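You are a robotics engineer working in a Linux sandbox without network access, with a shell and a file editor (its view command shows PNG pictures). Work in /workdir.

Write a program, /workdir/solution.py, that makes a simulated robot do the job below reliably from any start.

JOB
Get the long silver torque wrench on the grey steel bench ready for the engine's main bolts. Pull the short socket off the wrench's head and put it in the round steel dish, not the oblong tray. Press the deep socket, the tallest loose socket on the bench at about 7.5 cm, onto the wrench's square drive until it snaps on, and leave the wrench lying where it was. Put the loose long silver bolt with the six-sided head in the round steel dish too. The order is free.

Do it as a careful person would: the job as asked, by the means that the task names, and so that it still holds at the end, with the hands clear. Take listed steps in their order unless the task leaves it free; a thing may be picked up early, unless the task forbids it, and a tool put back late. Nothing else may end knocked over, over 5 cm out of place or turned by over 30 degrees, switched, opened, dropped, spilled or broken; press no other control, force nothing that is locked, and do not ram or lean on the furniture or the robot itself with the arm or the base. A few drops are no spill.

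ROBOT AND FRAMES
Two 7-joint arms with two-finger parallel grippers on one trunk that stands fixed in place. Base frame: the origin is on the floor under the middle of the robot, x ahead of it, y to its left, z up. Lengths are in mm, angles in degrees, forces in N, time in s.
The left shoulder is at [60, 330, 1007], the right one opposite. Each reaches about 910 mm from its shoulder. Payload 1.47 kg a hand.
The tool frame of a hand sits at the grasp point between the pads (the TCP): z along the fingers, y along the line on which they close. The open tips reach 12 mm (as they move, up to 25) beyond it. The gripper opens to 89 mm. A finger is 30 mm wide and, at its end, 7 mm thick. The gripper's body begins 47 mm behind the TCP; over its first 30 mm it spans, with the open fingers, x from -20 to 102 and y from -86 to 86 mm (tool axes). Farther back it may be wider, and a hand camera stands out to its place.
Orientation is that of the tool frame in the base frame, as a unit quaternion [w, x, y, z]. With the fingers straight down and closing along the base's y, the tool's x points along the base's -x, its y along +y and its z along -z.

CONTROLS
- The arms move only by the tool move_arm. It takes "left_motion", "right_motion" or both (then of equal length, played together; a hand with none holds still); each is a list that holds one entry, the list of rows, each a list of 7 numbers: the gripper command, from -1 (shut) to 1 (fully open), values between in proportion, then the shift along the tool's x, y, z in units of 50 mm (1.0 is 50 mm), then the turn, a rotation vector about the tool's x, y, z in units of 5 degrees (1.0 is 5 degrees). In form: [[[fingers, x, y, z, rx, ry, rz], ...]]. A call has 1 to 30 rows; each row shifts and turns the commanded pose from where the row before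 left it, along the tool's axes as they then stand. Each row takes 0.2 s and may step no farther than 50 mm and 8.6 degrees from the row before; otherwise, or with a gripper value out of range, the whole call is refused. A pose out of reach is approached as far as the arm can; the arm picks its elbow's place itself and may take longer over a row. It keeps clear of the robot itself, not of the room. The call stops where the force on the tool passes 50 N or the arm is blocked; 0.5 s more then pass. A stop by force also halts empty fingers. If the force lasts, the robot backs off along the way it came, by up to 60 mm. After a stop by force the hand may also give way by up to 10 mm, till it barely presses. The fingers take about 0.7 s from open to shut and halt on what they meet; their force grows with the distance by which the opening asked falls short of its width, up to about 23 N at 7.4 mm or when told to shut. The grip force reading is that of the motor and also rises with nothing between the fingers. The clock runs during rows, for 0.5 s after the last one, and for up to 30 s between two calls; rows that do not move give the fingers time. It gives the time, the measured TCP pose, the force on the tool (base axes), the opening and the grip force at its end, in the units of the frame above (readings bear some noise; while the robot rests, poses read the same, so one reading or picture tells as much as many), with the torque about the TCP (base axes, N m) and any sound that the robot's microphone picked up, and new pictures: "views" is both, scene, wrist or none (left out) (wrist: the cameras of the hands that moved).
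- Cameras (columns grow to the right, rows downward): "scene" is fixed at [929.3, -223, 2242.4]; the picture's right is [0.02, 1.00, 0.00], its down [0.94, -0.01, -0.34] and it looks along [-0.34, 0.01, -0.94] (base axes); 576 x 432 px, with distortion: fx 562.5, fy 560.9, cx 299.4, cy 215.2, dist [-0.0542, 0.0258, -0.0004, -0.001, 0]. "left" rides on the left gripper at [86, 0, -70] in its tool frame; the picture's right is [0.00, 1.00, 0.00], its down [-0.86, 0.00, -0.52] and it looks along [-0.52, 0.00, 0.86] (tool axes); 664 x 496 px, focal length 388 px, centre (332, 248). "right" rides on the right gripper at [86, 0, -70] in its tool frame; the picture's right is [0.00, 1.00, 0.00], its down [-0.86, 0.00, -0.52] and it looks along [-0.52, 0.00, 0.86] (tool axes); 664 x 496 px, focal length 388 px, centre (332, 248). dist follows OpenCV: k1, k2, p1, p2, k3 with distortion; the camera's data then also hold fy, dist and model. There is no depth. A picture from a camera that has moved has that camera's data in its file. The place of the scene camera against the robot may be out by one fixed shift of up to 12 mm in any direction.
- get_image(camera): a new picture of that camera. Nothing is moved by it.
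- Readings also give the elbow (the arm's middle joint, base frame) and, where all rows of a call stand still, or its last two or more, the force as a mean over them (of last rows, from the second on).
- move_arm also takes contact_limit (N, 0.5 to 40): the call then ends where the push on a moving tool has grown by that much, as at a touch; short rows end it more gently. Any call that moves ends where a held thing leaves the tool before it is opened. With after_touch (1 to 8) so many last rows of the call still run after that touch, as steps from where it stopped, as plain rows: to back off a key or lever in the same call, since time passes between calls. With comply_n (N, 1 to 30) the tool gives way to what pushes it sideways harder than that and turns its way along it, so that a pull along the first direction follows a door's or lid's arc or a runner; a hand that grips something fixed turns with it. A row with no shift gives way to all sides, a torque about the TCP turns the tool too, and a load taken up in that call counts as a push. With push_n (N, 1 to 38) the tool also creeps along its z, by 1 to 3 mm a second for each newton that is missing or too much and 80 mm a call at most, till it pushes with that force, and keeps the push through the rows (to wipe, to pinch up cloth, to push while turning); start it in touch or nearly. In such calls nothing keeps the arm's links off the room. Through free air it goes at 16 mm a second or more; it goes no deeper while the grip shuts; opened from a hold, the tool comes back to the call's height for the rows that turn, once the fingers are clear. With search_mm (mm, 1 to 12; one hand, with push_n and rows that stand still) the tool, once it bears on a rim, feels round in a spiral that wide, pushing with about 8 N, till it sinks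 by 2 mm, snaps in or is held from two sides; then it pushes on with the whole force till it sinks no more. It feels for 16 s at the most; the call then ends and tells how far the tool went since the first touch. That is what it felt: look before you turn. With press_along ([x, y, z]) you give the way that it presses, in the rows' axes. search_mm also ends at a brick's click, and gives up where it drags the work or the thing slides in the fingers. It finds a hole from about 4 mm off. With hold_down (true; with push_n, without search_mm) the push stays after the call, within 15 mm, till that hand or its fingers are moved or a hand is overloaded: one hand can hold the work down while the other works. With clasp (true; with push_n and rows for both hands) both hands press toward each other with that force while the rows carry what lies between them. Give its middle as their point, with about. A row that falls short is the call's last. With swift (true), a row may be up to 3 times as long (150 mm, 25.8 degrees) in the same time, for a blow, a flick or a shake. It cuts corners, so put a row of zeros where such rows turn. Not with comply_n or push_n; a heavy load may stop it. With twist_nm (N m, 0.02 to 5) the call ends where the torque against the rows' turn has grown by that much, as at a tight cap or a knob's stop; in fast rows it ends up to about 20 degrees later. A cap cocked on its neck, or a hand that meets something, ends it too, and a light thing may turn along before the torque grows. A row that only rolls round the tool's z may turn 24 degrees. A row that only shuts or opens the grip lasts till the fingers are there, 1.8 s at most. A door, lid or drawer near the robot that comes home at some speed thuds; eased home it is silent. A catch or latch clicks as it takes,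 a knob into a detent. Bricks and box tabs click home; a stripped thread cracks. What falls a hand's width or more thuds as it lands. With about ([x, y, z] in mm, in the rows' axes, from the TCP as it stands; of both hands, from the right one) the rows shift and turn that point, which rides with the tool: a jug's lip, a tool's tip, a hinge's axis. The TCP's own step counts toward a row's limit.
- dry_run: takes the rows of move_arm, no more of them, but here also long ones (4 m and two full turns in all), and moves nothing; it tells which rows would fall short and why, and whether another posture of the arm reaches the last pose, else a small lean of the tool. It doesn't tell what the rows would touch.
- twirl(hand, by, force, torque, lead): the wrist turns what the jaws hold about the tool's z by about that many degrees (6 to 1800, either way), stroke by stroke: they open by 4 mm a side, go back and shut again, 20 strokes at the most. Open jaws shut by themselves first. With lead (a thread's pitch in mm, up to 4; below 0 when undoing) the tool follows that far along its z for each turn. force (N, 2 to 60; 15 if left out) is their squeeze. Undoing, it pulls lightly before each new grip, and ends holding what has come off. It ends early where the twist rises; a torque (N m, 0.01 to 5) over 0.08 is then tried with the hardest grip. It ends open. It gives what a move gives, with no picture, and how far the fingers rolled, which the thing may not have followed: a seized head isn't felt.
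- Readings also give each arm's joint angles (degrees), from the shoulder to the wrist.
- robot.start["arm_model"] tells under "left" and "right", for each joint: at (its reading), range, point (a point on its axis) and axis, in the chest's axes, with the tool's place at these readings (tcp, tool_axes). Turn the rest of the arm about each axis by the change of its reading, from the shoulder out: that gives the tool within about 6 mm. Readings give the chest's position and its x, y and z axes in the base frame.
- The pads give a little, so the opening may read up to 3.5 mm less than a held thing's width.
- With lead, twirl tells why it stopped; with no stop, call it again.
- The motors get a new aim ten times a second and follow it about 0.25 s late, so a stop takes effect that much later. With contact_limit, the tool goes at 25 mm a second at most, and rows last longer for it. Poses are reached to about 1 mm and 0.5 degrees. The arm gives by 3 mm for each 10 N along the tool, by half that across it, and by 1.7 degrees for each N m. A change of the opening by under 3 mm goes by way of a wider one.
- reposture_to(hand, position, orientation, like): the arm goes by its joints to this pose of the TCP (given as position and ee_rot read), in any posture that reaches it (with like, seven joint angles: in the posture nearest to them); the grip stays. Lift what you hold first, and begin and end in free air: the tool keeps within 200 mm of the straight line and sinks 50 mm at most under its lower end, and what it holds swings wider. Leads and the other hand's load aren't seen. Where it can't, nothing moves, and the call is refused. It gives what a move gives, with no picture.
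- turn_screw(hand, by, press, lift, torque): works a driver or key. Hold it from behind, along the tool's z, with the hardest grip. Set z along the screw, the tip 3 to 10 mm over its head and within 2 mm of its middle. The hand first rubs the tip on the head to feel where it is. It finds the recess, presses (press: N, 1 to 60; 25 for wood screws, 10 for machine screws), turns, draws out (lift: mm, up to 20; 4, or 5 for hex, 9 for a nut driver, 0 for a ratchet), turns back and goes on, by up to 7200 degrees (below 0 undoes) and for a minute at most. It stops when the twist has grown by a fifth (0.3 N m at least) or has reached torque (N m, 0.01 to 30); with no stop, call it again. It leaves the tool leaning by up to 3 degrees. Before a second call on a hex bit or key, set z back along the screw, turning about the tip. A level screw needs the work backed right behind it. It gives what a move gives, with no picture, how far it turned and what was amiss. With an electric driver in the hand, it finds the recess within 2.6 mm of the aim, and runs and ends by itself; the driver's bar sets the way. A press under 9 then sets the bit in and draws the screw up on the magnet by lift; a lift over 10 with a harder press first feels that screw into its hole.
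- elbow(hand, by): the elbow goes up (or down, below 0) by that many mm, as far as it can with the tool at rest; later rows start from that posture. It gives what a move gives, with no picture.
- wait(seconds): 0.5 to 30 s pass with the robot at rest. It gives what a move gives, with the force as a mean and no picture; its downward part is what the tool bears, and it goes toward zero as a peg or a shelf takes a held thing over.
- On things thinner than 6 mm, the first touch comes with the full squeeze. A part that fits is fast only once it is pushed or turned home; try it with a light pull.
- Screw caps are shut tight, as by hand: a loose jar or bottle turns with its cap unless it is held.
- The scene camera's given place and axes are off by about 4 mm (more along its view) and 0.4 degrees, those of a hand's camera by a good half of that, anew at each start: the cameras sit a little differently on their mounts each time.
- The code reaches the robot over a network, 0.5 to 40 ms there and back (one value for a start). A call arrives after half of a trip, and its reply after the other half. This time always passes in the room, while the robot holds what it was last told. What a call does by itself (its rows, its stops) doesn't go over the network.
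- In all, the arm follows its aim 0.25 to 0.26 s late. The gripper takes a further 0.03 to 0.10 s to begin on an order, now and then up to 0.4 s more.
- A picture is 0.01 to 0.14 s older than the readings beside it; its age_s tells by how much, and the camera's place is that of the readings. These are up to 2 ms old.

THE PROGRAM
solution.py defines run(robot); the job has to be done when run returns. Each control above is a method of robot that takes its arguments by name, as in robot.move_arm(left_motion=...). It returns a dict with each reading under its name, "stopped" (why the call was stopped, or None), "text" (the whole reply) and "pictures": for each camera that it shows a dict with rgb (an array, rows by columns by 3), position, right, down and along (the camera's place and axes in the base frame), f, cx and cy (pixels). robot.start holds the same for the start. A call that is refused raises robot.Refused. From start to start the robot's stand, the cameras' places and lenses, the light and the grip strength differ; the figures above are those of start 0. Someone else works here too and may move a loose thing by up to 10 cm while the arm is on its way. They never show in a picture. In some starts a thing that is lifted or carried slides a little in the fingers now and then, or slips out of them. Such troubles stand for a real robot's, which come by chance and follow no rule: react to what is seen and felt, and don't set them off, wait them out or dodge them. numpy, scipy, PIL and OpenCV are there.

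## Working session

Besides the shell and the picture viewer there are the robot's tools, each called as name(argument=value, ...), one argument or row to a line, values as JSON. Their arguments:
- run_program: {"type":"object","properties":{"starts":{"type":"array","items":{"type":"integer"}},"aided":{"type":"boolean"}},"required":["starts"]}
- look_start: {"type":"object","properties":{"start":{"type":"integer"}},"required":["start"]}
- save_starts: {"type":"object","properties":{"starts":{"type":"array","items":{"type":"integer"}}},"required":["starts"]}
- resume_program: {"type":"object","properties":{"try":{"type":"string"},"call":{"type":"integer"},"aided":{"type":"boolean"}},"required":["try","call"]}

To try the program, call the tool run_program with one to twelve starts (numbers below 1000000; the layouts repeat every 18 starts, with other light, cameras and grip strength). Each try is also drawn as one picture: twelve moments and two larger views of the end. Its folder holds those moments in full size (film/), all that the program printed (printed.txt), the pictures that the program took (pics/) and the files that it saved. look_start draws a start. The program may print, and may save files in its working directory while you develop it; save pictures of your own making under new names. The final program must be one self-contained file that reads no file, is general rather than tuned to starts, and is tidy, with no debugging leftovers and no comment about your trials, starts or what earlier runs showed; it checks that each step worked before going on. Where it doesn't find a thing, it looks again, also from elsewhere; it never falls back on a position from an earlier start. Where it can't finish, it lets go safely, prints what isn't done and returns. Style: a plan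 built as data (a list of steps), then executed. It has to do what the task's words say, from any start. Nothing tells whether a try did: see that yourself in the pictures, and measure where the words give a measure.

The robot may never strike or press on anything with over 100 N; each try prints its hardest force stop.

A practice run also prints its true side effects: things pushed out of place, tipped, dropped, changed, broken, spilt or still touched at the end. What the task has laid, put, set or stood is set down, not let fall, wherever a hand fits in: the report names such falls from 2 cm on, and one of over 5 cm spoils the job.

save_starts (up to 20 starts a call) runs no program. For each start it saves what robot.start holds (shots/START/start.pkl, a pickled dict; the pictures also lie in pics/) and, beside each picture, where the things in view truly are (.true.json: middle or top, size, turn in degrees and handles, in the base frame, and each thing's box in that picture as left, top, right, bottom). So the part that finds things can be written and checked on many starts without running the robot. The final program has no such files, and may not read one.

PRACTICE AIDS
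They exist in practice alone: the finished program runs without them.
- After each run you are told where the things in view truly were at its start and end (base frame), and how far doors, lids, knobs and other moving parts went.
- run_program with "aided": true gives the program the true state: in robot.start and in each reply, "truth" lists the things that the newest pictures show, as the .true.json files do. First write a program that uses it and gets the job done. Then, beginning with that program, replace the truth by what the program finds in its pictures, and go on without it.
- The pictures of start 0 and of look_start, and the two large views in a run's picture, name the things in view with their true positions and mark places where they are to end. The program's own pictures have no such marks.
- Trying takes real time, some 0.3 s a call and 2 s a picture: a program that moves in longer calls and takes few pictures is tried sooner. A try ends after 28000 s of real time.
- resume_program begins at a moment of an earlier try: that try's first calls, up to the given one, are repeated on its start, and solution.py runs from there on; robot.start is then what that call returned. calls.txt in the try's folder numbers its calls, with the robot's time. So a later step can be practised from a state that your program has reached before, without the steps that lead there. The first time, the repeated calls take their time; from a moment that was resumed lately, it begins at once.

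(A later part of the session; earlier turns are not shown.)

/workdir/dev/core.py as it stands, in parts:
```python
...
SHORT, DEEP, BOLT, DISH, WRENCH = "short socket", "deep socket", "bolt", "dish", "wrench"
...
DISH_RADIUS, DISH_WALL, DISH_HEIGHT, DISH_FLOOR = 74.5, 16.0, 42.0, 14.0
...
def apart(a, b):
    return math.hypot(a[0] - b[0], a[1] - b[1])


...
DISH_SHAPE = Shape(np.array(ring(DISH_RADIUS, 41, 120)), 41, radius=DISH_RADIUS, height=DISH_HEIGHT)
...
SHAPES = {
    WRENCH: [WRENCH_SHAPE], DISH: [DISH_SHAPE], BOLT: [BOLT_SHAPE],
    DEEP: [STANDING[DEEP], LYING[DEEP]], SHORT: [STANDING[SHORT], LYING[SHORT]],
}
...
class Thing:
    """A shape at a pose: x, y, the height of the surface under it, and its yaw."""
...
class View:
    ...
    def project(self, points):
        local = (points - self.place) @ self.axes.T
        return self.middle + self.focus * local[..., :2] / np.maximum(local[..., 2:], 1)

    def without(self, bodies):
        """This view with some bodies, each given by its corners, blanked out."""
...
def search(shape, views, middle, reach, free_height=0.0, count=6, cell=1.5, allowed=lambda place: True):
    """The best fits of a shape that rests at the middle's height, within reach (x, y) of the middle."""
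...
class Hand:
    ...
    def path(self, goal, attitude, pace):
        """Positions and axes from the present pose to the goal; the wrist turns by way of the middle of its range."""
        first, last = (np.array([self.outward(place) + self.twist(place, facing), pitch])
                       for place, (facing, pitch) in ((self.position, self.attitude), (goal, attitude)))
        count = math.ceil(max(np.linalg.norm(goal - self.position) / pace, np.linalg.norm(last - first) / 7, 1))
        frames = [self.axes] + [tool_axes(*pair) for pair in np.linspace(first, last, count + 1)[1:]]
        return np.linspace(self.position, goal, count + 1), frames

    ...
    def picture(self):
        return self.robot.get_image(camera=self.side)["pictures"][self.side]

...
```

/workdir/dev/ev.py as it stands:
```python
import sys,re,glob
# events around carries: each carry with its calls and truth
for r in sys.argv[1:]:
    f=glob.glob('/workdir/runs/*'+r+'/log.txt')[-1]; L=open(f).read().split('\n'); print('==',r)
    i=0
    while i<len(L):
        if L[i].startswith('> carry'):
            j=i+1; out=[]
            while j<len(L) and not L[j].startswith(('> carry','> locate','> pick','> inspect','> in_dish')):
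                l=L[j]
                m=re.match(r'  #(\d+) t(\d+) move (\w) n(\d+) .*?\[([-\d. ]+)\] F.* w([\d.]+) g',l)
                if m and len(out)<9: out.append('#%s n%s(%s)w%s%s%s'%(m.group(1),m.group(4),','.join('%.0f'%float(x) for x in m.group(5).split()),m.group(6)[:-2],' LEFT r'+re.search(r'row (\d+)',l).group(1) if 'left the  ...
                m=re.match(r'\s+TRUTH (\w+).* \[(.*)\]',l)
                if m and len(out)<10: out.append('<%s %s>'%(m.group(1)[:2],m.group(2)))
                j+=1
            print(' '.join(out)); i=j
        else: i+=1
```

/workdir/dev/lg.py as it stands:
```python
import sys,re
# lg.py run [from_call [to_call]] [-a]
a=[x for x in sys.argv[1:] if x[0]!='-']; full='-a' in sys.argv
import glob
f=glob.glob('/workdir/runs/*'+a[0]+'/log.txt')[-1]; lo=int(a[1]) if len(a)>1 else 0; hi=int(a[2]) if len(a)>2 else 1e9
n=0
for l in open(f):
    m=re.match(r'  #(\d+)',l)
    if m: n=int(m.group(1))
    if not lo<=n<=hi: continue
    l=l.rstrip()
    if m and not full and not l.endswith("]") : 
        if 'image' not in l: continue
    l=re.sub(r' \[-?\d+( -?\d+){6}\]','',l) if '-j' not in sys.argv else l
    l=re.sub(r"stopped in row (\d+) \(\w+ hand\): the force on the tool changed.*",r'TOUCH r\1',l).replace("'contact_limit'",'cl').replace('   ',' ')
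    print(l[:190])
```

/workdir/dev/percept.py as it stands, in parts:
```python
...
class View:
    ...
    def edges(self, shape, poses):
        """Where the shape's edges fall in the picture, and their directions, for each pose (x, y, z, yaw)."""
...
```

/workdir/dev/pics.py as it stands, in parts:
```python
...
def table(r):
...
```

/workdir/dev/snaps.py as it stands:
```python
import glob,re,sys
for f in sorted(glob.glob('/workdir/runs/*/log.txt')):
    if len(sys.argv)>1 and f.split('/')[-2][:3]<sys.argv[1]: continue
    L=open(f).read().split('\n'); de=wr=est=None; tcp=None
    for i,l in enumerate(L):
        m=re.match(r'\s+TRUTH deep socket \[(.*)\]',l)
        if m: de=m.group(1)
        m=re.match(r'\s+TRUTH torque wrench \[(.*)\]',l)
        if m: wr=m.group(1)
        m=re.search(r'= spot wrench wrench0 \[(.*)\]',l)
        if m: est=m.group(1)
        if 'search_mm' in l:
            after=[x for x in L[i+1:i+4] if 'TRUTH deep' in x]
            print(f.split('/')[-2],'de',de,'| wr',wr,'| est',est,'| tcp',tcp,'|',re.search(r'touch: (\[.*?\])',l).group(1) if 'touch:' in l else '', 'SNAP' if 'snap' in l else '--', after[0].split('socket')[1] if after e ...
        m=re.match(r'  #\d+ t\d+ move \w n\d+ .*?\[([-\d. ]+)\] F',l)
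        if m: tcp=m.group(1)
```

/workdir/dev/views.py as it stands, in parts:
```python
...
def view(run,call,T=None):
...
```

run_program(
  starts=[17,20,18,21,22,23,24,25],
  aided=true,
)

```text
start 17: the program ran to its end; ended at 231 s after 115 calls; force stops 0; side effects: none; picture: runs/017_start17/film.png
truly, at the start (base frame, mm): torque wrench middle [660.0, -303.0, 818.0], turned -90.0 degrees; spare main bolt middle [569.0, 312.0, 808.0], turned 0.0 degrees; steel parts dish middle [559.0, -365.0, 821.0], turned -90.0 degrees; deep socket middle [570.0, -230.0, 837.0], turned -90.0 degrees; socket middle [660.0, -150.0, 845.0], turned -90.0 degrees; torque setting grip middle [660.0, -541.0, 815.0], turned to 200.0 degrees (shut 0.0, open 300.0)
truly, at the end (base frame, mm): torque wrench middle [664.0, -300.0, 818.0], turned -90.0 degrees; spare main bolt middle [542.0, -378.0, 822.0], turned 176.0 degrees; steel parts dish middle [559.0, -365.0, 821.0], turned -90.0 degrees; socket middle [593.0, -366.0, 834.0], turned -118.0 degrees; torque setting grip middle [663.0, -538.0, 815.0], turned to 200.2 degrees (shut 0.0, open 300.0); deep socket middle [665.0, -147.0, 862.0], turned -88.0 degrees
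truly, parts that move: torque setting grip turns from 0 (shut) to 300 (open) degrees: 200 at the start, 200 to 200.3 on the way, 200.2 at the end; fastener drawer slides from 0 (shut) to 360 (open) mm: 0 at the start, 0 to 0 on the way, 0 at the end; gasket drawer slides from 0 (shut) to 360 (open) mm: 0 at the start, 0 to 0 on the way, 0 at the end
All done.

start 20: the program ran to its end; ended at 257 s after 134 calls; force stops 0; side effects: none; picture: runs/017_start20/film.png
truly, at the start (base frame, mm): torque wrench middle [660.0, -303.0, 818.0], turned -90.0 degrees; spare main bolt middle [569.0, 312.0, 808.0], turned 0.0 degrees; steel parts dish middle [559.0, -365.0, 821.0], turned -90.0 degrees; deep socket middle [570.0, -230.0, 837.0], turned -90.0 degrees
truly, at the end (base frame, mm): torque wrench middle [664.0, -302.0, 818.0], turned -90.0 degrees; spare main bolt middle [542.0, -379.0, 822.0], turned 174.0 degrees; steel parts dish middle [559.0, -365.0, 821.0], turned -90.0 degrees; socket middle [595.0, -368.0, 834.0], turned -118.0 degrees; torque setting grip middle [662.0, -540.0, 815.0], turned to 200.2 degrees (shut 0.0, open 300.0); deep socket middle [665.0, -149.0, 862.0], turned -92.0 degrees
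truly, parts that move: torque setting grip turns from 0 (shut) to 300 (open) degrees: 200 at the start, 200 to 200.3 on the way, 200.2 at the end; fastener drawer slides from 0 (shut) to 360 (open) mm: 0 at the start, 0 to 0 on the way, 0 at the end; gasket drawer slides from 0 (shut) to 360 (open) mm: 0 at the start, 0 to 0 on the way, 0 at the end
Setback in 'press the deep socket onto the drive': the thing in the right hand slipped out
All done.

start 18: the program ran to its end; ended at 228 s after 114 calls; force stops 0; side effects: none; picture: runs/017_start18/film.png
truly, at the start (base frame, mm): torque wrench middle [660.0, -353.0, 818.0], turned -90.0 degrees; spare main bolt middle [569.0, 262.0, 808.0], turned 0.0 degrees; steel parts dish middle [559.0, -415.0, 821.0], turned -90.0 degrees; deep socket middle [570.0, -280.0, 837.0], turned -90.0 degrees; socket middle [660.0, -200.0, 845.0], turned -90.0 degrees
truly, at the end (base frame, mm): torque wrench middle [663.0, -351.0, 818.0], turned -90.0 degrees; spare main bolt middle [544.0, -405.0, 822.0], turned -12.0 degrees; steel parts dish middle [559.0, -415.0, 821.0], turned -90.0 degrees; socket middle [593.0, -420.0, 834.0], turned -123.0 degrees; deep socket middle [664.0, -198.0, 862.0], turned -78.0 degrees; torque setting grip middle [662.0, -589.0, 815.0], turned to 200.2 degrees (shut 0.0, open 300.0)
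truly, parts that move: torque setting grip turns from 0 (shut) to 300 (open) degrees: 200 at the start, 200 to 200.3 on the way, 200.2 at the end; fastener drawer slides from 0 (shut) to 360 (open) mm: 0 at the start, 0 to 0 on the way, 0 at the end; gasket drawer slides from 0 (shut) to 360 (open) mm: 0 at the start, 0 to 0 on the way, 0 at the end; ratchet reverse lever turns from -25 (shut) to 25 (open) degrees: -25 at the start, -25 to -25 on the way, -25 at the end
All done.

start 21: the program ran to its end; ended at 266 s after 130 calls; force stops 0; side effects: none; picture: runs/017_start21/film.png
truly, at the start (base frame, mm): torque wrench middle [660.0, -353.0, 818.0], turned -90.0 degrees; spare main bolt middle [569.0, 262.0, 808.0], turned 0.0 degrees; steel parts dish middle [559.0, -415.0, 821.0], turned -90.0 degrees; deep socket middle [570.0, -280.0, 837.0], turned -90.0 degrees; socket middle [660.0, -200.0, 845.0], turned -90.0 degrees
truly, at the end (base frame, mm): torque wrench middle [667.0, -352.0, 818.0], turned -91.0 degrees; spare main bolt middle [546.0, -402.0, 822.0], turned 2.0 degrees; steel parts dish middle [559.0, -415.0, 821.0], turned -90.0 degrees; socket middle [587.0, -420.0, 834.0], turned -118.0 degrees; deep socket middle [670.0, -199.0, 862.0], turned -79.0 degrees; torque setting grip middle [663.0, -589.0, 815.0], turned to 200.1 degrees (shut 0.0, open 300.0)
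truly, parts that move: torque setting grip turns from 0 (shut) to 300 (open) degrees: 200 at the start, 200 to 200.3 on the way, 200.1 at the end; fastener drawer slides from 0 (shut) to 360 (open) mm: 0 at the start, 0 to 0 on the way, 0 at the end; gasket drawer slides from 0 (shut) to 360 (open) mm: 0 at the start, 0 to 0 on the way, 0 at the end
Setback in 'put the bolt in the dish': the thing in the right hand slipped out
All done.

start 22: the program ran to its end; ended at 252 s after 125 calls; force stops 0; side effects: none; picture: runs/017_start22/film.png
truly, at the start (base frame, mm): torque wrench middle [660.0, -253.0, 818.0], turned -90.0 degrees; spare main bolt middle [569.0, 362.0, 808.0], turned 0.0 degrees; steel parts dish middle [559.0, -315.0, 821.0], turned -90.0 degrees; deep socket middle [570.0, -180.0, 837.0], turned -90.0 degrees; socket middle [660.0, -100.0, 845.0], turned -90.0 degrees
truly, at the end (base frame, mm): torque wrench middle [666.0, -250.0, 818.0], turned -91.0 degrees; spare main bolt middle [545.0, -324.0, 822.0], turned -179.0 degrees; steel parts dish middle [559.0, -315.0, 821.0], turned -90.0 degrees; socket middle [594.0, -313.0, 834.0], turned -112.0 degrees; torque setting grip middle [663.0, -488.0, 815.0], turned to 200.1 degrees (shut 0.0, open 300.0)
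truly, parts that move: torque setting grip turns from 0 (shut) to 300 (open) degrees: 200 at the start, 200 to 200.2 on the way, 200.1 at the end; fastener drawer slides from 0 (shut) to 360 (open) mm: 0 at the start, 0 to 0 on the way, 0 at the end; gasket drawer slides from 0 (shut) to 360 (open) mm: 0 at the start, 0 to 0 on the way, 0 at the end; ratchet reverse lever turns from -25 (shut) to 25 (open) degrees: -25 at the start, -25 to -25 on the way, -25 at the end
All done.

start 23: the program ran to its end; ended at 364 s after 201 calls; force stops 0; side effects: none; picture: runs/017_start23/film.png
truly, at the start (base frame, mm): torque wrench middle [660.0, -303.0, 818.0], turned -90.0 degrees; spare main bolt middle [569.0, 312.0, 808.0], turned 0.0 degrees; steel parts dish middle [559.0, -365.0, 821.0], turned -90.0 degrees; socket middle [660.0, -150.0, 845.0], turned -90.0 degrees; deep socket middle [570.0, -230.0, 837.0], turned -90.0 degrees; paste brush middle [820.0, 162.0, 805.0], turned -85.0 degrees
truly, at the end (base frame, mm): torque wrench middle [663.0, -303.0, 818.0], turned -90.0 degrees; spare main bolt middle [544.0, -376.0, 822.0], turned 180.0 degrees; steel parts dish middle [561.0, -366.0, 821.0], turned -93.0 degrees; socket middle [602.0, -367.0, 826.0], turned 86.0 degrees; torque setting grip middle [661.0, -540.0, 815.0], turned to 200.2 degrees (shut 0.0, open 300.0); deep socket middle [664.0, -150.0, 862.0], turned -89.0 degrees
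truly, parts that move: torque setting grip turns from 0 (shut) to 300 (open) degrees: 200 at the start, 200 to 200.3 on the way, 200.2 at the end; fastener drawer slides from 0 (shut) to 360 (open) mm: 0 at the start, 0 to 0 on the way, 0 at the end; gasket drawer slides from 0 (shut) to 360 (open) mm: 0 at the start, 0 to 0 on the way, 0 at the end; ratchet reverse lever turns from -25 (shut) to 25 (open) degrees: -25 at the start, -25 to -25 on the way, -25 at the end
Setback in 'put the short socket in the dish': the thing in the right hand slipped out
Setback in 'put the short socket in the dish': the short socket is not where it was
Setback in 'put the short socket in the dish': the thing in the right hand slipped out
Setback in 'put the bolt in the dish': the thing in the right hand slipped out
All done.

start 24: the program ran to its end; ended at 234 s after 116 calls; force stops 0; side effects: none; picture: runs/017_start24/film.png
truly, at the start (base frame, mm): torque wrench middle [660.0, -353.0, 818.0], turned -90.0 degrees; spare main bolt middle [569.0, 262.0, 808.0], turned 0.0 degrees; steel parts dish middle [559.0, -415.0, 821.0], turned -90.0 degrees; socket middle [660.0, -200.0, 845.0], turned -90.0 degrees; deep socket middle [570.0, -280.0, 837.0], turned -90.0 degrees; paste brush middle [820.0, 112.0, 805.0], turned -85.0 degrees
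truly, at the end (base frame, mm): torque wrench middle [664.0, -352.0, 818.0], turned -91.0 degrees; spare main bolt middle [557.0, -447.0, 822.0], turned 167.0 degrees; steel parts dish middle [573.0, -442.0, 821.0], turned -89.0 degrees; socket middle [605.0, -449.0, 834.0], turned -127.0 degrees; deep socket middle [666.0, -199.0, 862.0], turned -78.0 degrees; torque setting grip middle [661.0, -590.0, 815.0], turned to 200.2 degrees (shut 0.0, open 300.0)
truly, parts that move: torque setting grip turns from 0 (shut) to 300 (open) degrees: 200 at the start, 200 to 200.3 on the way, 200.2 at the end; fastener drawer slides from 0 (shut) to 360 (open) mm: 0 at the start, 0 to 0 on the way, 0 at the end; gasket drawer slides from 0 (shut) to 360 (open) mm: 0 at the start, 0 to 0 on the way, 0 at the end
All done.

start 25: the program ran to its end; ended at 254 s after 128 calls; force stops 0; side effects: none; picture: runs/017_start25/film.png
truly, at the start (base frame, mm): torque wrench middle [660.0, -253.0, 818.0], turned -90.0 degrees; spare main bolt middle [569.0, 362.0, 808.0], turned 0.0 degrees; steel parts dish middle [559.0, -315.0, 821.0], turned -90.0 degrees; deep socket middle [570.0, -180.0, 837.0], turned -90.0 degrees; torque setting grip middle [660.0, -491.0, 815.0], turned to 200.0 degrees (shut 0.0, open 300.0); socket middle [660.0, -100.0, 845.0], turned -90.0 degrees
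truly, at the end (base frame, mm): torque wrench middle [667.0, -251.0, 818.0], turned -91.0 degrees; spare main bolt middle [544.0, -326.0, 822.0], turned -176.0 degrees; steel parts dish middle [559.0, -315.0, 821.0], turned -90.0 degrees; socket middle [594.0, -312.0, 834.0], turned -112.0 degrees; torque setting grip middle [662.0, -489.0, 815.0], turned to 200.2 degrees (shut 0.0, open 300.0)
truly, parts that move: torque setting grip turns from 0 (shut) to 300 (open) degrees: 200 at the start, 200 to 200.2 on the way, 200.2 at the end; fastener drawer slides from 0 (shut) to 360 (open) mm: 0 at the start, 0 to 0 on the way, 0 at the end; gasket drawer slides from 0 (shut) to 360 (open) mm: 0 at the start, 0 to 0 on the way, 0 at the end; ratchet reverse lever turns from -25 (shut) to 25 (open) degrees: -25 at the start, -25 to -25 on the way, -25 at the end
All done.
```

```bash
cd /workdir && python3 dev/snaps.py 017; python3 dev/ev.py 017_start23; grep -n "TRUTH steel" runs/017_start24/log.txt; grep "TRUTH deep" runs/017_start22/log.txt | tail -1;  grep "TRUTH deep" runs/017_start25/log.txt | tail -1; python3 dev/lg.py 017_start23 84 175 | grep -v "fit "
```

```text
017_start17 de 665 -148 863 -88 0 | wr 664 -301 818 -90 0 | est 664.3 -146.7 800.0 268.9 | tcp 665.0 -147.5 879.1 | [0.0, 0.1, -1.0] SNAP  [665 -147 862 -88 0]
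017_start18 de 663 -198 863 -78 0 | wr 662 -352 818 -90 0 | est 663.2 -198.0 800.1 268.9 | tcp 662.8 -198.4 881.3 | [0.6, 0.3, -0.9] SNAP  [663 -198 862 -78 0]
017_start20 de 665 -149 863 -92 0 | wr 664 -302 818 -90 0 | est 664.9 -149.4 800.2 269.1 | tcp 664.2 -149.6 882.0 | [0.3, 0.0, -1.1] SNAP  [665 -149 862 -92 0]
017_start21 de 664 -198 874 -78 0 | wr 664 -351 818 -90 0 | est 665.1 -197.5 800.4 268.8 | tcp 665.8 -197.2 890.5 | [6.0, -1.2, -12.8] SNAP  [670 -199 862 -78 0]
017_start22 de 666 -98 863 -84 0 | wr 664 -251 818 -90 0 | est 666.0 -98.9 800.1 268.8 | tcp 663.8 -98.4 879.1 | [0.9, 0.7, -1.1] SNAP  [667 -97 862 -84 0]
017_start23 de 663 -149 863 -89 0 | wr 662 -303 818 -90 0 | est 663.3 -150.3 800.2 268.9 | tcp 662.8 -149.3 880.7 | [0.3, -0.3, -1.1] SNAP  [663 -150 862 -89 0]
017_start24 de 666 -200 863 -78 0 | wr 664 -353 818 -91 0 | est 667.0 -201.1 800.1 268.4 | tcp 665.4 -200.0 881.3 | [1.0, 0.4, -1.0] SNAP  [667 -199 862 -78 0]
017_start25 de 667 -100 863 -84 1 | wr 664 -253 818 -91 0 | est 666.4 -98.6 800.0 268.6 | tcp 666.9 -99.5 882.4 | [0.4, 0.7, -1.0] SNAP  [668 -99 862 -84 0]
== 017_start23
#38 n15(590,-11,864)w25 <so 592 -12 855 -85 0> #39 n13(590,-9,830)w25 TOUCH <so 592 -10 820 -85 0> #40 n1(590,-9,830)w40 <so 593 -11 820 -85 0> #41 n6(591,-10,888)w40 #42 n5(591,-10,971)w40 #44 n10(659,-278,898)w0
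#60 n11(625,-182,900)w24 <de 625 -183 882 -89 0> #62 n13(663,-148,900)w24 <de 663 -148 883 -89 0> #63 n1(662,-150,900)w24 <de 662 -150 882 -89 0> #64 n3(663,-149,901)w24 <de 663 -149 883 -89 0> #65 n3(662,-150,900)w24 <de 662 -150 882 -89 0>
#85 n28(592,-314,914)w0 LEFT r24 <so 556 -276 813 40 84> #86 n4(593,-312,969)w0
#132 n20(592,-365,905)w25 <st 561 -366 821 -93 0> <so 600 -366 891 85 89> #134 n20(592,-367,842)w25 TOUCH <so 600 -367 827 85 89> #135 n1(592,-367,842)w41 <so 600 -370 826 85 90> #136 n6(592,-366,901)w41
#146 n8(594,-368,906)w0 LEFT r8 <so 597 -374 826 86 90> #147 n4(593,-367,968)w0
#157 n8(594,-367,904)w25 <so 602 -367 889 86 90> #159 n20(594,-366,841)w25 TOUCH <so 602 -367 826 86 90> #160 n1(594,-366,841)w42 #161 n6(594,-365,902)w42
#177 n30(556,-124,859)w0 LEFT r30 <sp 577 -49 808 -95 86> #178 n5(555,-125,971)w0
#191 n25(545,-366,905)w9 <sp 545 -376 886 178 90> #193 n20(545,-365,844)w9 TOUCH <sp 545 -375 824 178 90> #194 n1(545,-365,844)w25 <sp 544 -376 822 180 86> #195 n6(546,-365,903)w25
3:      TRUTH steel parts dish [559 -415 821 -90 0]
52:      TRUTH steel parts dish [573 -442 821 -89 0]
      TRUTH deep socket [668 -97 862 -84 0]
      TRUTH deep socket [670 -98 862 -85 0]
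  #84 t163 move r n1  [593.3 -10.7 827.3] F[0.2 0.2 0.1] w25.1 g23
> carry
  #85 t168 move r n28  [592.1 -314.4 914.1] F[-0.3 -0.4 -0.5] w0.0 g18 ['stopped in row 24 (right hand): the held thing left the tool; the commanded pose is now the measured one']
  TRUTH socket [556 -276 813 40 84]
! carry: the thing in the right hand slipped out
! stow: the thing in the right hand slipped out
> clear_hands
  #86 t169 move r n4  [592.7 -311.7 969.3] F[-0.2 0.3 0.2] w0.0 g18
  #87 t171 repo r n0  [459.5 -421.0 1097.5] F[-0.6 -0.4 -0.3] w0.0 g18
 = bench 800.2
> in_dish short socket
> locate dish
  #88 t173 move r n6  [519.8 -360.9 965.7] F[0.4 0.1 -0.2] w88.6 g0
  #89 image right
   best dish0 [557.7 -364.5 800.2 0.0] 0.70 | next dish0 [577.7 -362.5 800.2 0.0] 0.39
 = spot dish dish0 [557.7 -364.5 800.2 0.0] 0.70
> stow short socket
> locate short socket
  #90 t174 move r n4  [556.2 -316.2 966.3] F[0.3 0.3 0.2] w88.6 g0
  #91 image right
   best short socket1 [551.3 -280.0 800.2 271.6] 0.56 | next short socket1 [492.3 -235.2 800.2 80.3] 0.40
 = spot short socket short socket1 [551.3 -280.0 800.2 271.6] 0.56
  #92 t176 move r n4  [513.4 -284.0 963.6] F[-0.5 -0.1 -0.1] w88.6 g0
  #93 image right
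   best short socket1 [551.1 -280.0 800.2 276.9] 0.48 | next short socket1 [532.4 -284.5 800.2 24.9] 0.43
 = spot short socket short socket1 [551.1 -280.0 800.2 276.9] 0.48
  #94 t179 move r n6  [534.7 -313.4 1098.1] F[-0.1 -0.1 0.3] w88.6 g0
  #95 image right
   best short socket1 [550.9 -276.7 800.2 284.4] 0.52 | next short socket1 [531.0 -286.6 800.2 289.8] 0.50
 = spot short socket short socket1 [550.9 -276.7 800.2 284.4] 0.52
  #96 t183 move r n6  [514.2 -281.1 963.4] F[0.5 -0.1 -0.1] w88.6 g0
  #97 image right
   best short socket1 [549.8 -280.5 800.2 276.4] 0.51 | next short socket1 [589.7 -325.3 814.2 46.4] 0.36
 = spot short socket short socket1 [549.8 -280.5 800.2 276.4] 0.51
  #98 t186 move r n7  [500.0 -158.0 1100.0] F[-0.1 0.2 0.3] w88.6 g0
  #99 image right
   best short socket1 [528.3 -427.7 814.2 154.8] 0.38 | next short socket1 [395.3 -141.5 800.2 226.4] 0.32
 = spot short socket None
  #100 t190 move r n10  [495.2 -474.7 1092.9] F[0.1 -0.4 -0.0] w88.6 g0
  #101 image right
   best short socket1 [551.6 -275.5 800.2 284.6] 0.42 | next short socket1 [618.8 -724.0 800.2 1.1] 0.38
 = spot short socket None
  #102 t193 move r n8  [667.1 -312.2 1094.9] F[0.4 0.5 0.2] w88.6 g0
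  #103 image right
   best short socket1 [550.8 -281.6 800.2 275.1] 0.52 | next short socket1 [531.8 -277.1 800.2 11.3] 0.48
 = spot short socket short socket1 [550.8 -281.6 800.2 275.1] 0.52
  #104 t196 move r n8  [515.1 -285.7 964.5] F[-0.1 -0.2 -0.2] w88.6 g0
  #105 image right
   best short socket1 [558.7 -282.2 800.2 297.6] 0.54 | next short socket1 [533.0 -285.8 800.2 26.8] 0.40
 = spot short socket short socket1 [558.7 -282.2 800.2 297.6] 0.54
  #106 t199 repo r n0  [459.9 -420.5 1096.4] F[0.6 0.4 -0.9] w88.6 g0
  #107 t202 move r n6  [603.2 -438.2 1117.9] F[0.1 -0.3 0.2] w88.6 g0
  #108 image right
  #109 t204 move r n6  [622.0 -289.6 1118.0] F[-0.0 0.1 -0.0] w88.6 g0
  #110 image right
  #111 t205 move r n6  [601.2 -140.5 1118.5] F[-0.1 0.5 -0.2] w88.6 g0
  #112 image right
  #113 t208 repo r n0  [460.8 -419.6 1097.0] F[1.3 0.2 -0.8] w88.6 g0
  #114 t210 move l n6  [602.3 442.7 1116.8] F[0.3 -0.1 0.0] w88.8 g0
  #115 image left
  #116 t212 move l n6  [623.8 288.9 1117.5] F[0.4 -0.6 0.1] w88.8 g0
  #117 image left
  #118 t214 move l n6  [602.5 138.3 1118.5] F[-0.0 -0.5 -0.0] w88.8 g0
  #119 image left
   best short socket1 [689.9 -722.2 800.2 4.6] 0.46 | next short socket1 [744.6 -724.0 800.2 180.9] 0.35
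 = spot short socket None
! locate: the short socket is not where it was
! stow: the short socket is not where it was
> clear_hands
  #120 t221 repo l n0  [460.7 419.6 1096.5] F[-0.7 -0.1 -0.1] w88.8 g0
 = bench 800.2
> in_dish short socket
> locate dish
  #121 t224 move r n6  [520.6 -363.6 966.9] F[0.1 -0.1 -0.2] w88.6 g0
  #122 image right
   best dish0 [558.0 -364.5 800.2 0.0] 0.71 | next dish0 [577.6 -363.0 800.2 0.0] 0.38
 = spot dish dish0 [558.0 -364.5 800.2 0.0] 0.71
> stow short socket
> locate short socket
  #123 t225 move r n4  [554.6 -315.2 966.4] F[0.5 0.5 -0.1] w88.6 g0
  #124 image right
   best short socket1 [554.6 -275.9 800.2 295.4] 0.56 | next short socket1 [530.6 -280.0 800.2 21.4] 0.41
 = spot short socket short socket1 [554.6 -275.9 800.2 295.4] 0.56
  #125 t227 move r n4  [517.2 -279.9 965.6] F[-0.2 0.3 -0.3] w88.6 g0
  #126 image right
   best short socket1 [554.9 -274.9 800.2 118.3] 0.57 | next short socket1 [522.2 -424.9 814.2 154.1] 0.36
 = spot short socket short socket1 [554.9 -274.9 800.2 118.3] 0.57
> pick_up short socket right [278 0] w25 a60 room 9
  #127 t232 move r n16  [554.6 -267.4 883.8] F[-0.1 0.1 -0.0] w59.6 g0
  #128 t233 move r n3  [553.8 -268.6 884.9] F[-0.3 0.0 0.3] w59.6 g0
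> confirm short socket
  #129 image right
  #130 t237 move r n15 {cl: 4.0} [553.1 -269.2 827.3] F[0.5 0.3 0.5] w59.6 g0
  #131 t238 move r n1  [553.3 -269.2 827.8] F[-0.2 -0.2 0.2] w25.4 g24
  TRUTH socket [554 -277 813 7 89]
> carry
  #132 t242 move r n20  [591.9 -365.4 905.4] F[0.2 0.2 -0.9] w25.4 g24
  TRUTH steel parts dish [561 -366 821 -93 0]
  TRUTH socket [600 -366 891 85 89]
> confirm dish
  #133 image right
> set_down
  #134 t247 move r n20 {cl: 3} [592.2 -366.7 841.8] F[0.7 0.1 0.8] w25.4 g24 ["TOUCH r18
  TRUTH socket [600 -367 827 85 89]
  #135 t248 move r n1  [592.1 -366.7 841.8] F[0.1 -0.2 -0.2] w41.3 g0
  TRUTH socket [600 -370 826 85 90]
  #136 t249 move r n6  [592.3 -365.5 901.0] F[-0.3 0.0 0.2] w41.3 g0
> in_dish short socket
> locate dish
  #137 t251 move r n4  [591.7 -365.9 950.6] F[-0.0 -0.1 0.3] w41.3 g0
  #138 t252 move r n7  [521.2 -362.0 965.4] F[-0.2 0.1 0.4] w89.0 g0
  #139 image right
   best dish0 [560.2 -365.2 800.2 0.0] 0.71 | next dish0 [578.6 -362.1 800.2 0.0] 0.40
 = spot dish dish0 [560.2 -365.2 800.2 0.0] 0.71
   best short socket1 [607.7 -370.0 814.2 352.8] 0.47 | next short socket1 [605.1 -337.6 814.2 84.6] 0.41
 = spot short socket None
> stow short socket
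> locate short socket
  #140 t254 move r n3  [556.5 -363.1 965.1] F[0.6 0.1 0.3] w89.0 g0
  #141 image right
   best short socket1 [598.8 -369.4 814.2 174.5] 0.73 | next short socket1 [472.9 -326.2 800.2 334.8] 0.42
 = spot short socket short socket1 [598.8 -369.4 814.2 174.5] 0.73
> pick_up short socket right [354 0] w25 a35 room 2
  #142 t257 move r n7  [591.5 -368.0 900.4] F[0.1 -0.1 0.1] w35.6 g0
> confirm short socket
  #143 image right
  #144 t261 move r n15 {cl: 4.0} [589.9 -370.0 841.7] F[0.7 -0.2 0.4] w35.6 g0
  #145 t262 move r n1  [590.0 -370.1 841.8] F[0.0 -0.0 0.2] w24.1 g24
  TRUTH socket [599 -371 826 88 89]
> carry
  #146 t264 move r n8  [594.5 -368.2 905.6] F[-0.8 0.1 -0.7] w0.1 g20 ['stopped in row 8 (right hand): the held thing left the tool; the commanded pose is now the measured one']
  TRUTH socket [597 -374 826 86 90]
! carry: the thing in the right hand slipped out
! stow: the thing in the right hand slipped out
> clear_hands
  #147 t266 move r n4  [592.8 -366.9 968.3] F[-0.3 -0.1 0.4] w0.1 g20
  #148 t268 repo r n0  [460.0 -420.5 1097.7] F[0.2 0.2 0.0] w0.1 g19
 = bench 800.2
> in_dish short socket
> locate dish
  #149 t269 move r n6  [522.4 -364.1 966.3] F[0.2 -0.0 -0.0] w89.2 g0
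  #150 image right
   best dish0 [560.0 -365.2 800.2 0.0] 0.68 | next dish0 [579.8 -365.6 800.2 0.0] 0.39
 = spot dish dish0 [560.0 -365.2 800.2 0.0] 0.68
> stow short socket
> locate short socket
  #151 t271 move r n3  [557.3 -363.9 965.2] F[0.4 -0.1 0.2] w89.2 g0
  #152 image right
   best short socket1 [596.1 -373.2 814.2 176.1] 0.72 | next short socket1 [607.7 -349.3 814.2 0.0] 0.41
 = spot short socket short socket1 [596.1 -373.2 814.2 176.1] 0.72
> pick_up short socket right [356 0] w25 a35 room 0
  #153 t274 move r n7  [588.9 -373.2 898.1] F[-0.1 0.1 -0.4] w35.8 g0
> confirm short socket
  #154 image right
  #155 t277 move r n15 {cl: 4.0} [588.5 -373.5 841.5] F[-0.3 0.0 0.1] w35.8 g0
  #156 t278 move r n1  [588.6 -373.5 841.5] F[0.5 -0.1 0.1] w25.7 g24
> carry
  #157 t280 move r n8  [593.9 -366.8 904.3] F[-0.1 0.0 -0.7] w25.7 g24
  TRUTH socket [602 -367 889 86 90]
> confirm dish
  #158 image right
> set_down
  #159 t284 move r n20 {cl: 3} [593.5 -366.2 841.3] F[-0.1 -0.1 -0.7] w25.7 g24 ["TOUCH r19
  TRUTH socket [602 -367 826 86 90]
  #160 t285 move r n1  [593.5 -366.1 841.3] F[0.1 -0.1 0.2] w42.2 g0
  #161 t287 move r n6  [594.2 -364.9 902.2] F[0.2 -0.2 0.6] w42.2 g0
> in_dish short socket
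> locate dish
  #162 t288 move r n4  [594.3 -366.7 950.5] F[-0.3 0.2 0.6] w42.2 g0
  #163 t290 move r n7  [522.2 -362.9 965.2] F[-0.5 -0.2 0.0] w89.0 g0
  #164 image right
   best dish0 [560.3 -365.3 800.2 0.0] 0.71 | next dish0 [576.9 -368.1 800.2 0.0] 0.39
 = spot dish dish0 [560.3 -365.3 800.2 0.0] 0.71
   best short socket1 [609.8 -367.0 814.2 355.0] 0.54 | next short socket1 [591.2 -365.5 814.2 176.3] 0.40
 = spot short socket short socket1 [609.8 -367.0 814.2 355.0] 0.54
> in_dish bolt
> locate dish
  #165 t292 move r n3  [523.4 -362.4 965.3] F[-0.1 -0.3 0.1] w89.0 g0
  #166 image right
   best dish0 [560.0 -365.4 800.2 0.0] 0.71 | next dish0 [580.1 -364.3 800.2 0.0] 0.40
 = spot dish dish0 [560.0 -365.4 800.2 0.0] 0.71
   best short socket1 [609.9 -367.0 814.2 353.7] 0.56 | next short socket1 [490.8 -292.3 800.2 270.6] 0.42
 = spot short socket short socket1 [609.9 -367.0 814.2 353.7] 0.56
> stow bolt
> locate bolt
  #167 t295 repo r n0  [460.2 -419.5 1097.2] F[0.2 -0.6 -0.1] w89.0 g0
  #168 t298 move l n7  [534.5 312.2 967.3] F[0.3 0.0 0.2] w88.8 g0
  #169 image left
   best bolt0 [570.2 309.0 800.2 270.6] 0.85 | next bolt0 [570.1 324.0 800.2 90.9] 0.56
 = spot bolt bolt0 [570.2 309.0 800.2 270.6] 0.85
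> pick_up bolt right [451 35] w10 a32 room 99
  #170 t301 repo l n0  [460.4 419.8 1097.0] F[0.7 -0.1 0.6] w88.8 g0
  #171 t308 move r n28  [568.2 296.9 891.0] F[0.2 0.3 0.2] w31.9 g0
  #172 t309 move r n3  [570.2 294.5 888.9] F[0.2 0.0 0.0] w31.9 g0
  #173 t310 move r n3  [570.5 296.7 889.7] F[0.1 0.1 -0.1] w31.9 g0
> confirm bolt
  #174 image right
  #175 t314 move r n15 {cl: 4.0} [569.6 295.6 830.5] F[-0.2 -0.8 0.4] w31.9 g0
```

View /workdir/runs/017_start22/film.png

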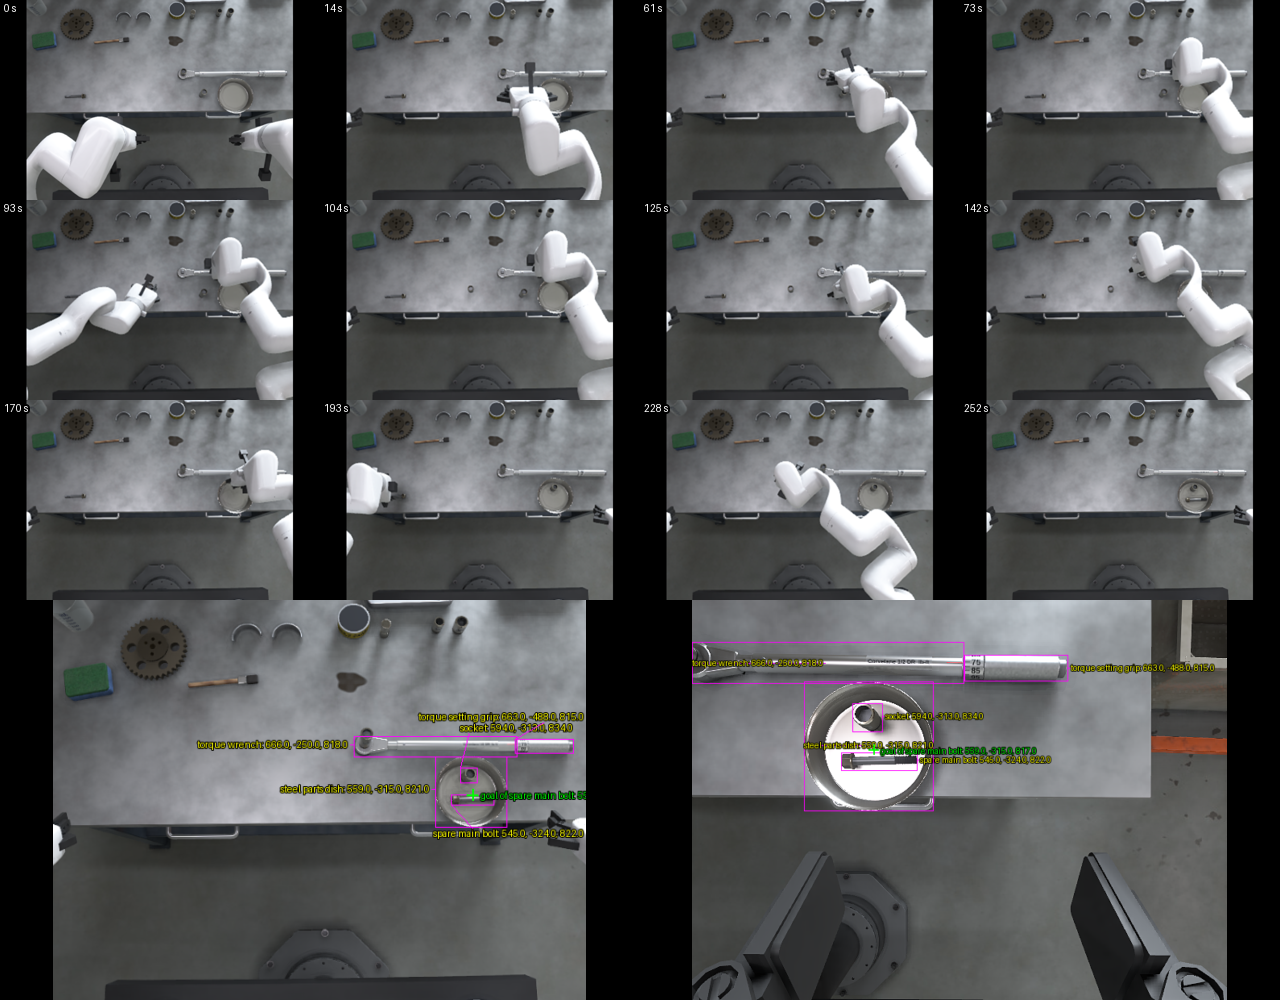

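```bash
cd /workdir && cat dev/pics.py | head -40; cat > /tmp/v.py <<'E'
import sys; sys.path.insert(0,'/workdir/dev')
import pics,cv2,numpy as np,views
from core import *
run='017_start23'; T=pics.table(run); ims=[]
for c,p in ((91,(551,-280,813)),(93,(551,-280,813)),(126,(551,-280,813)),(129,(551,-280,813)),(139,(600,-370,826)),(141,(600,-370,826))):
    v=views.view(run,c,T); q=v.project(np.array(p,float)); im=pics.picture(T[c])['rgb'][...,::-1].copy()
    ims.append(cv2.resize(cv2.getRectSubPix(im,(130,130),(float(q[0]),float(q[1]))),None,fx=3,fy=3,interpolation=cv2.INTER_CUBIC))
cv2.imwrite('/tmp/o.png',np.vstack([np.hstack(ims[:3]),np.hstack(ims[3:])]))
E
python3 /tmp/v.py
```

```text
import glob,re,json,sys,numpy as np,cv2
def rundir(r): return sorted(glob.glob('/workdir/runs/*'+r))[-1]
def table(r):
    d=rundir(r); L=open(d+'/log.txt').read().split('\n')
    fs=[f for f in sorted(glob.glob(d+'/pics/*.png')) if not f.split('/')[-1].startswith('000')]
    out={}; k=0; T={}; last={}
    for i,l in enumerate(L):
        m=re.match(r'\s+TRUTH (.*) \[(.*)\]',l)
        if m: T[m.group(1)]=np.array(m.group(2).split(),float)
        m=re.match(r'  #(\d+) t\d+ \w+ (\w) .*?\[([-\d. ]+)\] F.* w([\d.]+) g',l)
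        if m: last[m.group(2)]=(np.array(m.group(3).split(),float),float(m.group(4)))
        m=re.match(r'  #(\d+) image (\w+)',l)
        if m and k<len(fs):
            out[int(m.group(1))]=dict(file=fs[k],side=m.group(2),truth=dict(T),tcp=last[m.group(2)[0]][0],width=last[m.group(2)[0]][1],next=L[i+1]); k+=1
    return out
def picture(e):
    p=json.load(open(e['file'][:-3]+'json')); p={k:np.array(v) if isinstance(v,list) else v for k,v in p.items()}
    p['rgb']=cv2.imread(e['file'])[...,::-1].copy(); return p
if __name__=='__main__':
    for a in sys.argv[1:]:
        r,cs=a.split(':'); t=table(r)
        for c in cs.split(','): print(t[int(c)]['file'])
```

View /tmp/o.png

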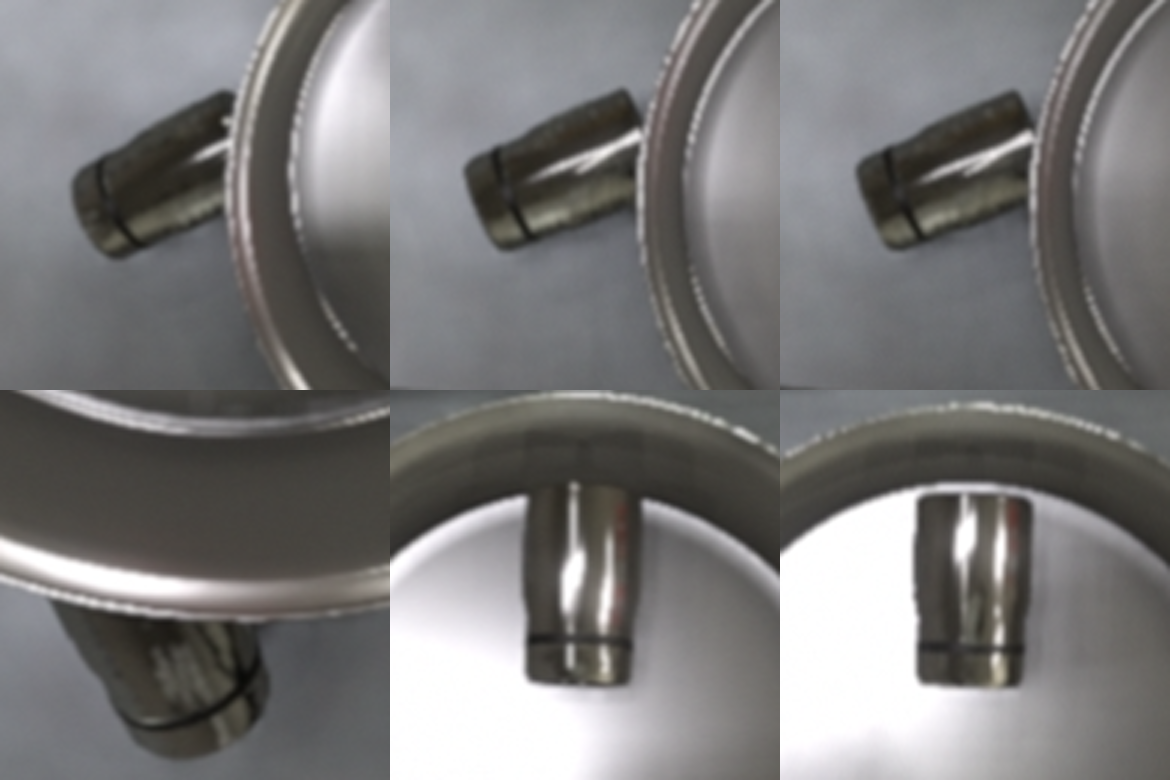

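```bash
cd /workdir && cat > /tmp/t.py <<'E'
import sys; sys.path.insert(0,'/workdir/dev')
import pics,cv2,numpy as np,views
from core import *
run='017_start23'; T=pics.table(run)
dish=Thing(DISH_SHAPE,np.array([557.7,-364.5,800.2,0]))
for c in (91,93,95,97,101,103,105,124,126):
    v=views.view(run,c,T)
    out=[]
    for m in (None,1.0,1.03):
        w=v if m is None else v.without([dish.place+DISH_SHAPE.edges[:,:3]*m])
        f=sorted([x for s in SHAPES[SHORT] for x in search(s,[w],np.array([551,-280,800.2]),(100,100),allowed=lambda p:apart(p,dish.place)>DISH_RADIUS)],key=lambda t:-t.match)
        o=next(t for t in f if apart(t.place,f[0].place)>14)
        out.append('%s %.2f / %.2f'%(np.round(f[0].pose[[0,1,3]]),f[0].match,o.match))
    print(c,' | '.join(out))
E
python3 /tmp/t.py; grep -h "spot bolt.* 81[34]\.[0-9] " runs/01[5-7]*/log.txt | awk '{print $NF}' | sort | tr '\n' ' '; echo; grep -h "spot short.* 81[34]\.[0-9] " runs/01[5-7]*/log.txt | awk '{print $NF}' | sort | tr '\n' ' '; echo;  grep -h "spot bolt.* 80[0-9]\.[0-9] " runs/01[5-7]*/log.txt | awk '{print $NF}' | sort | tr '\n' ' '
```

```text
91 [ 552. -280.  278.] 0.56 / 0.40 | [ 555. -276.  295.] 0.63 / 0.40 | [ 555. -276.  296.] 0.67 / 0.40
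93 [ 559. -282.  297.] 0.52 / 0.43 | [ 555. -275.  119.] 0.72 / 0.32 | [ 555. -275.  119.] 0.69 / 0.32
95 [ 551. -277.  284.] 0.52 / 0.48 | [ 554. -276.  294.] 0.59 / 0.45 | [ 554. -276.  294.] 0.64 / 0.46
97 [ 559. -282.  298.] 0.56 / 0.39 | [ 555. -275.  118.] 0.74 / 0.33 | [ 555. -275.  119.] 0.71 / 0.33
101 [ 549. -266.  280.] 0.43 / 0.41 | [ 554. -276.  296.] 0.52 / 0.40 | [ 555. -275.  300.] 0.56 / 0.41
103 [ 550. -282.  274.] 0.52 / 0.48 | [ 555. -274.  116.] 0.58 / 0.45 | [ 554. -276.  294.] 0.60 / 0.38
105 [ 556. -281.  275.] 0.45 / 0.41 | [ 555. -275.  118.] 0.74 / 0.34 | [ 555. -275.  119.] 0.71 / 0.34
124 [ 555. -276.  295.] 0.56 / 0.40 | [ 555. -276.  297.] 0.62 / 0.40 | [ 555. -276.  296.] 0.66 / 0.40
126 [ 555. -275.  118.] 0.57 / 0.41 | [ 555. -275.  119.] 0.71 / 0.34 | [ 555. -275.  118.] 0.70 / 0.34
0.76 0.76 0.77 0.77 0.78 0.78 0.78 0.79 0.79 0.80 0.80 0.80 0.80 0.81 0.81 0.81 0.81 0.82 0.82 0.82 0.82 0.82 0.82 0.82 0.82 0.82 0.82 0.83 0.83 0.83 0.83 0.83 0.83 0.83 0.83 0.83 0.83 0.83 0.84 0.84 0.85 0.85 0.85 0.85 0.86 0.86 0.87 0.87 0.87 0.87 0.87 0.87 0.88 0.88 0.88 0.88 
0.54 0.56 0.58 0.62 0.62 0.70 0.70 0.71 0.72 0.72 0.72 0.72 0.73 0.73 0.73 0.73 0.74 0.74 0.75 0.75 0.75 0.75 0.75 0.76 0.76 0.76 0.76 0.76 0.76 0.76 0.76 0.76 0.76 0.76 0.77 0.77 0.77 0.77 0.77 0.77 0.77 0.77 0.77 0.77 0.77 0.77 0.77 0.77 0.77 0.77 0.78 0.78 0.78 0.78 0.78 0.78 0.78 0.78 0.78 0.78 0.78 0.78 0.79 0.79 0.79 0.79 0.79 0.79 0.79 0.79 0.79 0.79 0.79 0.80 0.80 0.80 0.80 0.80 0.80 0.80 0.80 0.80 0.80 0.81 0.81 0.82 0.82 0.82 0.82 
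0.71 0.72 0.73 0.73 0.74 0.74 0.75 0.75 0.75 0.75 0.76 0.76 0.76 0.76 0.77 0.77 0.77 0.77 0.78 0.78 0.78 0.79 0.79 0.79 0.79 0.80 0.80 0.80 0.80 0.80 0.81 0.81 0.81 0.82 0.82 0.82 0.83 0.83 0.83 0.83 0.83 0.83 0.83 0.84 0.84 0.84 0.84 0.84 0.84 0.85 0.85 0.85 0.85 0.85 0.85 0.85 0.85 0.86 0.86 0.87 0.87 0.87 0.87 0.87 0.88 0.88 0.88 0.88 0.88 0.89 0.89 0.90 
```

```bash
cd /workdir && sed -n 36,62p runs/017_start24/log.txt | cut -c1-170; grep -n -B6 "TRUTH steel" runs/012_start1/log.txt | cut -c1-170 | tail -8; for f in runs/01[1-7]*/log.txt; do n=$(grep -c "TRUTH steel" $f); echo -n "$(basename $(dirname $f)):$n "; done
```

```text
   = spot wrench wrench0 [661.9 -200.7 800.6 268.9] 0.77
  #19 t62 move r n4  [624.0 -260.8 966.2] F[-0.1 -0.1 -0.0] w88.6 g0 [-12 2 19 128 -2 19 2] 
  #20 image right
     fit inspect_drive short socket0 [660.2 -200.6 825.3 268.9] 0.74
     fit inspect_drive deep socket0 [660.6 -201.1 832.0 268.9] 0.39
     fit <genexpr> ? [663.6 -199.3 800.6 283.9] 0.25
     fit <genexpr> ? [662.4 -199.3 800.6 299.9] 0.28
     fit <genexpr> ? [660.0 -199.5 800.6 325.9] 0.28
   = on drive short socket short socket0 [660.2 -200.6 825.3 268.9] 0.74
> pull_off
  #21 t66 move r n17  [660.7 -330.7 914.9] F[0.0 -0.0 -0.1] w88.6 g0 [-7 28 9 88 -5 65 94] 
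> confirm wrench
  #22 image right
     fit confirm wrench0 [660.6 -201.7 800.6 269.7] 0.54
  #23 t67 move r n1  [660.7 -330.7 915.1] F[0.0 -0.1 0.1] w0.2 g19 [-7 28 9 88 -5 65 94] 
  #24 t70 move r n14 {'contact_limit': 4.0} [658.9 -330.4 863.4] F[0.3 0.3 -0.8] w0.2 g19 [-7 31 8 92 -5 57 94] 
      TRUTH steel parts dish [573 -442 821 -89 0]
  #25 t71 move r n3  [659.5 -331.2 862.6] F[-0.0 -0.1 0.0] w0.2 g19 [-7 31 8 92 -5 57 94] 
  #26 t73 move r n6 {'contact_limit': 4.0} [659.6 -331.4 850.1] F[-0.4 -0.5 0.6] w0.2 g22 [-7 32 8 93 -5 55 94] ["stopped in row 5 (right hand): the force on the tool cha
  #27 t75 move r n6 {'push_n': 30.0, 'hold_down': True} [662.4 -331.4 850.0] F[-9.1 -0.6 22.4] w0.2 g22 [-6 32 8 93 -5 54 94] 
      TRUTH torque wrench [662 -353 818 -90 0]
      TRUTH socket [664 -200 844 -90 0]
  #28 t78 repo l n0  [605.9 -151.3 986.1] F[-0.5 -0.7 0.0] w88.9 g0 [-10 50 69 92 -80 36 46] 
  #29 t80 move l n5  [659.7 -197.8 914.9] F[0.5 -0.3 0.1] w48.5 g0 [5 64 60 72 -83 35 41] 
  #30 image left
     best short socket0 [663.6 -200.2 824.6 0.0] 0.78 | next None
  #31 t81 move l n3  [661.2 -197.4 896.2] F[-0.0 -0.1 -0.3] w48.5 g0 [5 66 60 72 -86 34 43] 
--
195-  #96 t173 move r n1  [595.7 35.5 828.5] F[-0.4 -0.1 0.6] w25.2 g28 [16 46 26 77 -22 61 12] 
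196-      TRUTH socket [595 35 820 -91 1]
197-> carry
198-  #97 t175 move r n6  [595.1 35.8 880.7] F[-0.1 0.1 -0.5] w25.9 g28 [16 43 27 74 -20 68 10] 
199-      TRUTH socket [595 35 849 -90 2]
200-  #98 t179 move r n20  [594.6 -315.8 884.5] F[-0.1 0.1 -0.9] w25.9 g28 [-16 18 19 109 -8 54 5] 
201:      TRUTH steel parts dish [567 -397 821 -97 0]
011_start0:1 012_start1:3 012_start10:2 012_start11:1 012_start13:1 012_start4:4 012_start7:1 013_start2:1 014_start2:1 014_start3:1 015_start1:1 015_start10:1 015_start14:1 015_start16:1 015_start17:1 015_start19:1 015_start4:1 015_start7:1 016_start1:1 016_start17:2 016_start20:3 016_start4:1 017_start17:1 017_start18:1 017_start20:1 017_start21:1 017_start22:1 017_start23:2 017_start24:2 017_start25:1 
```

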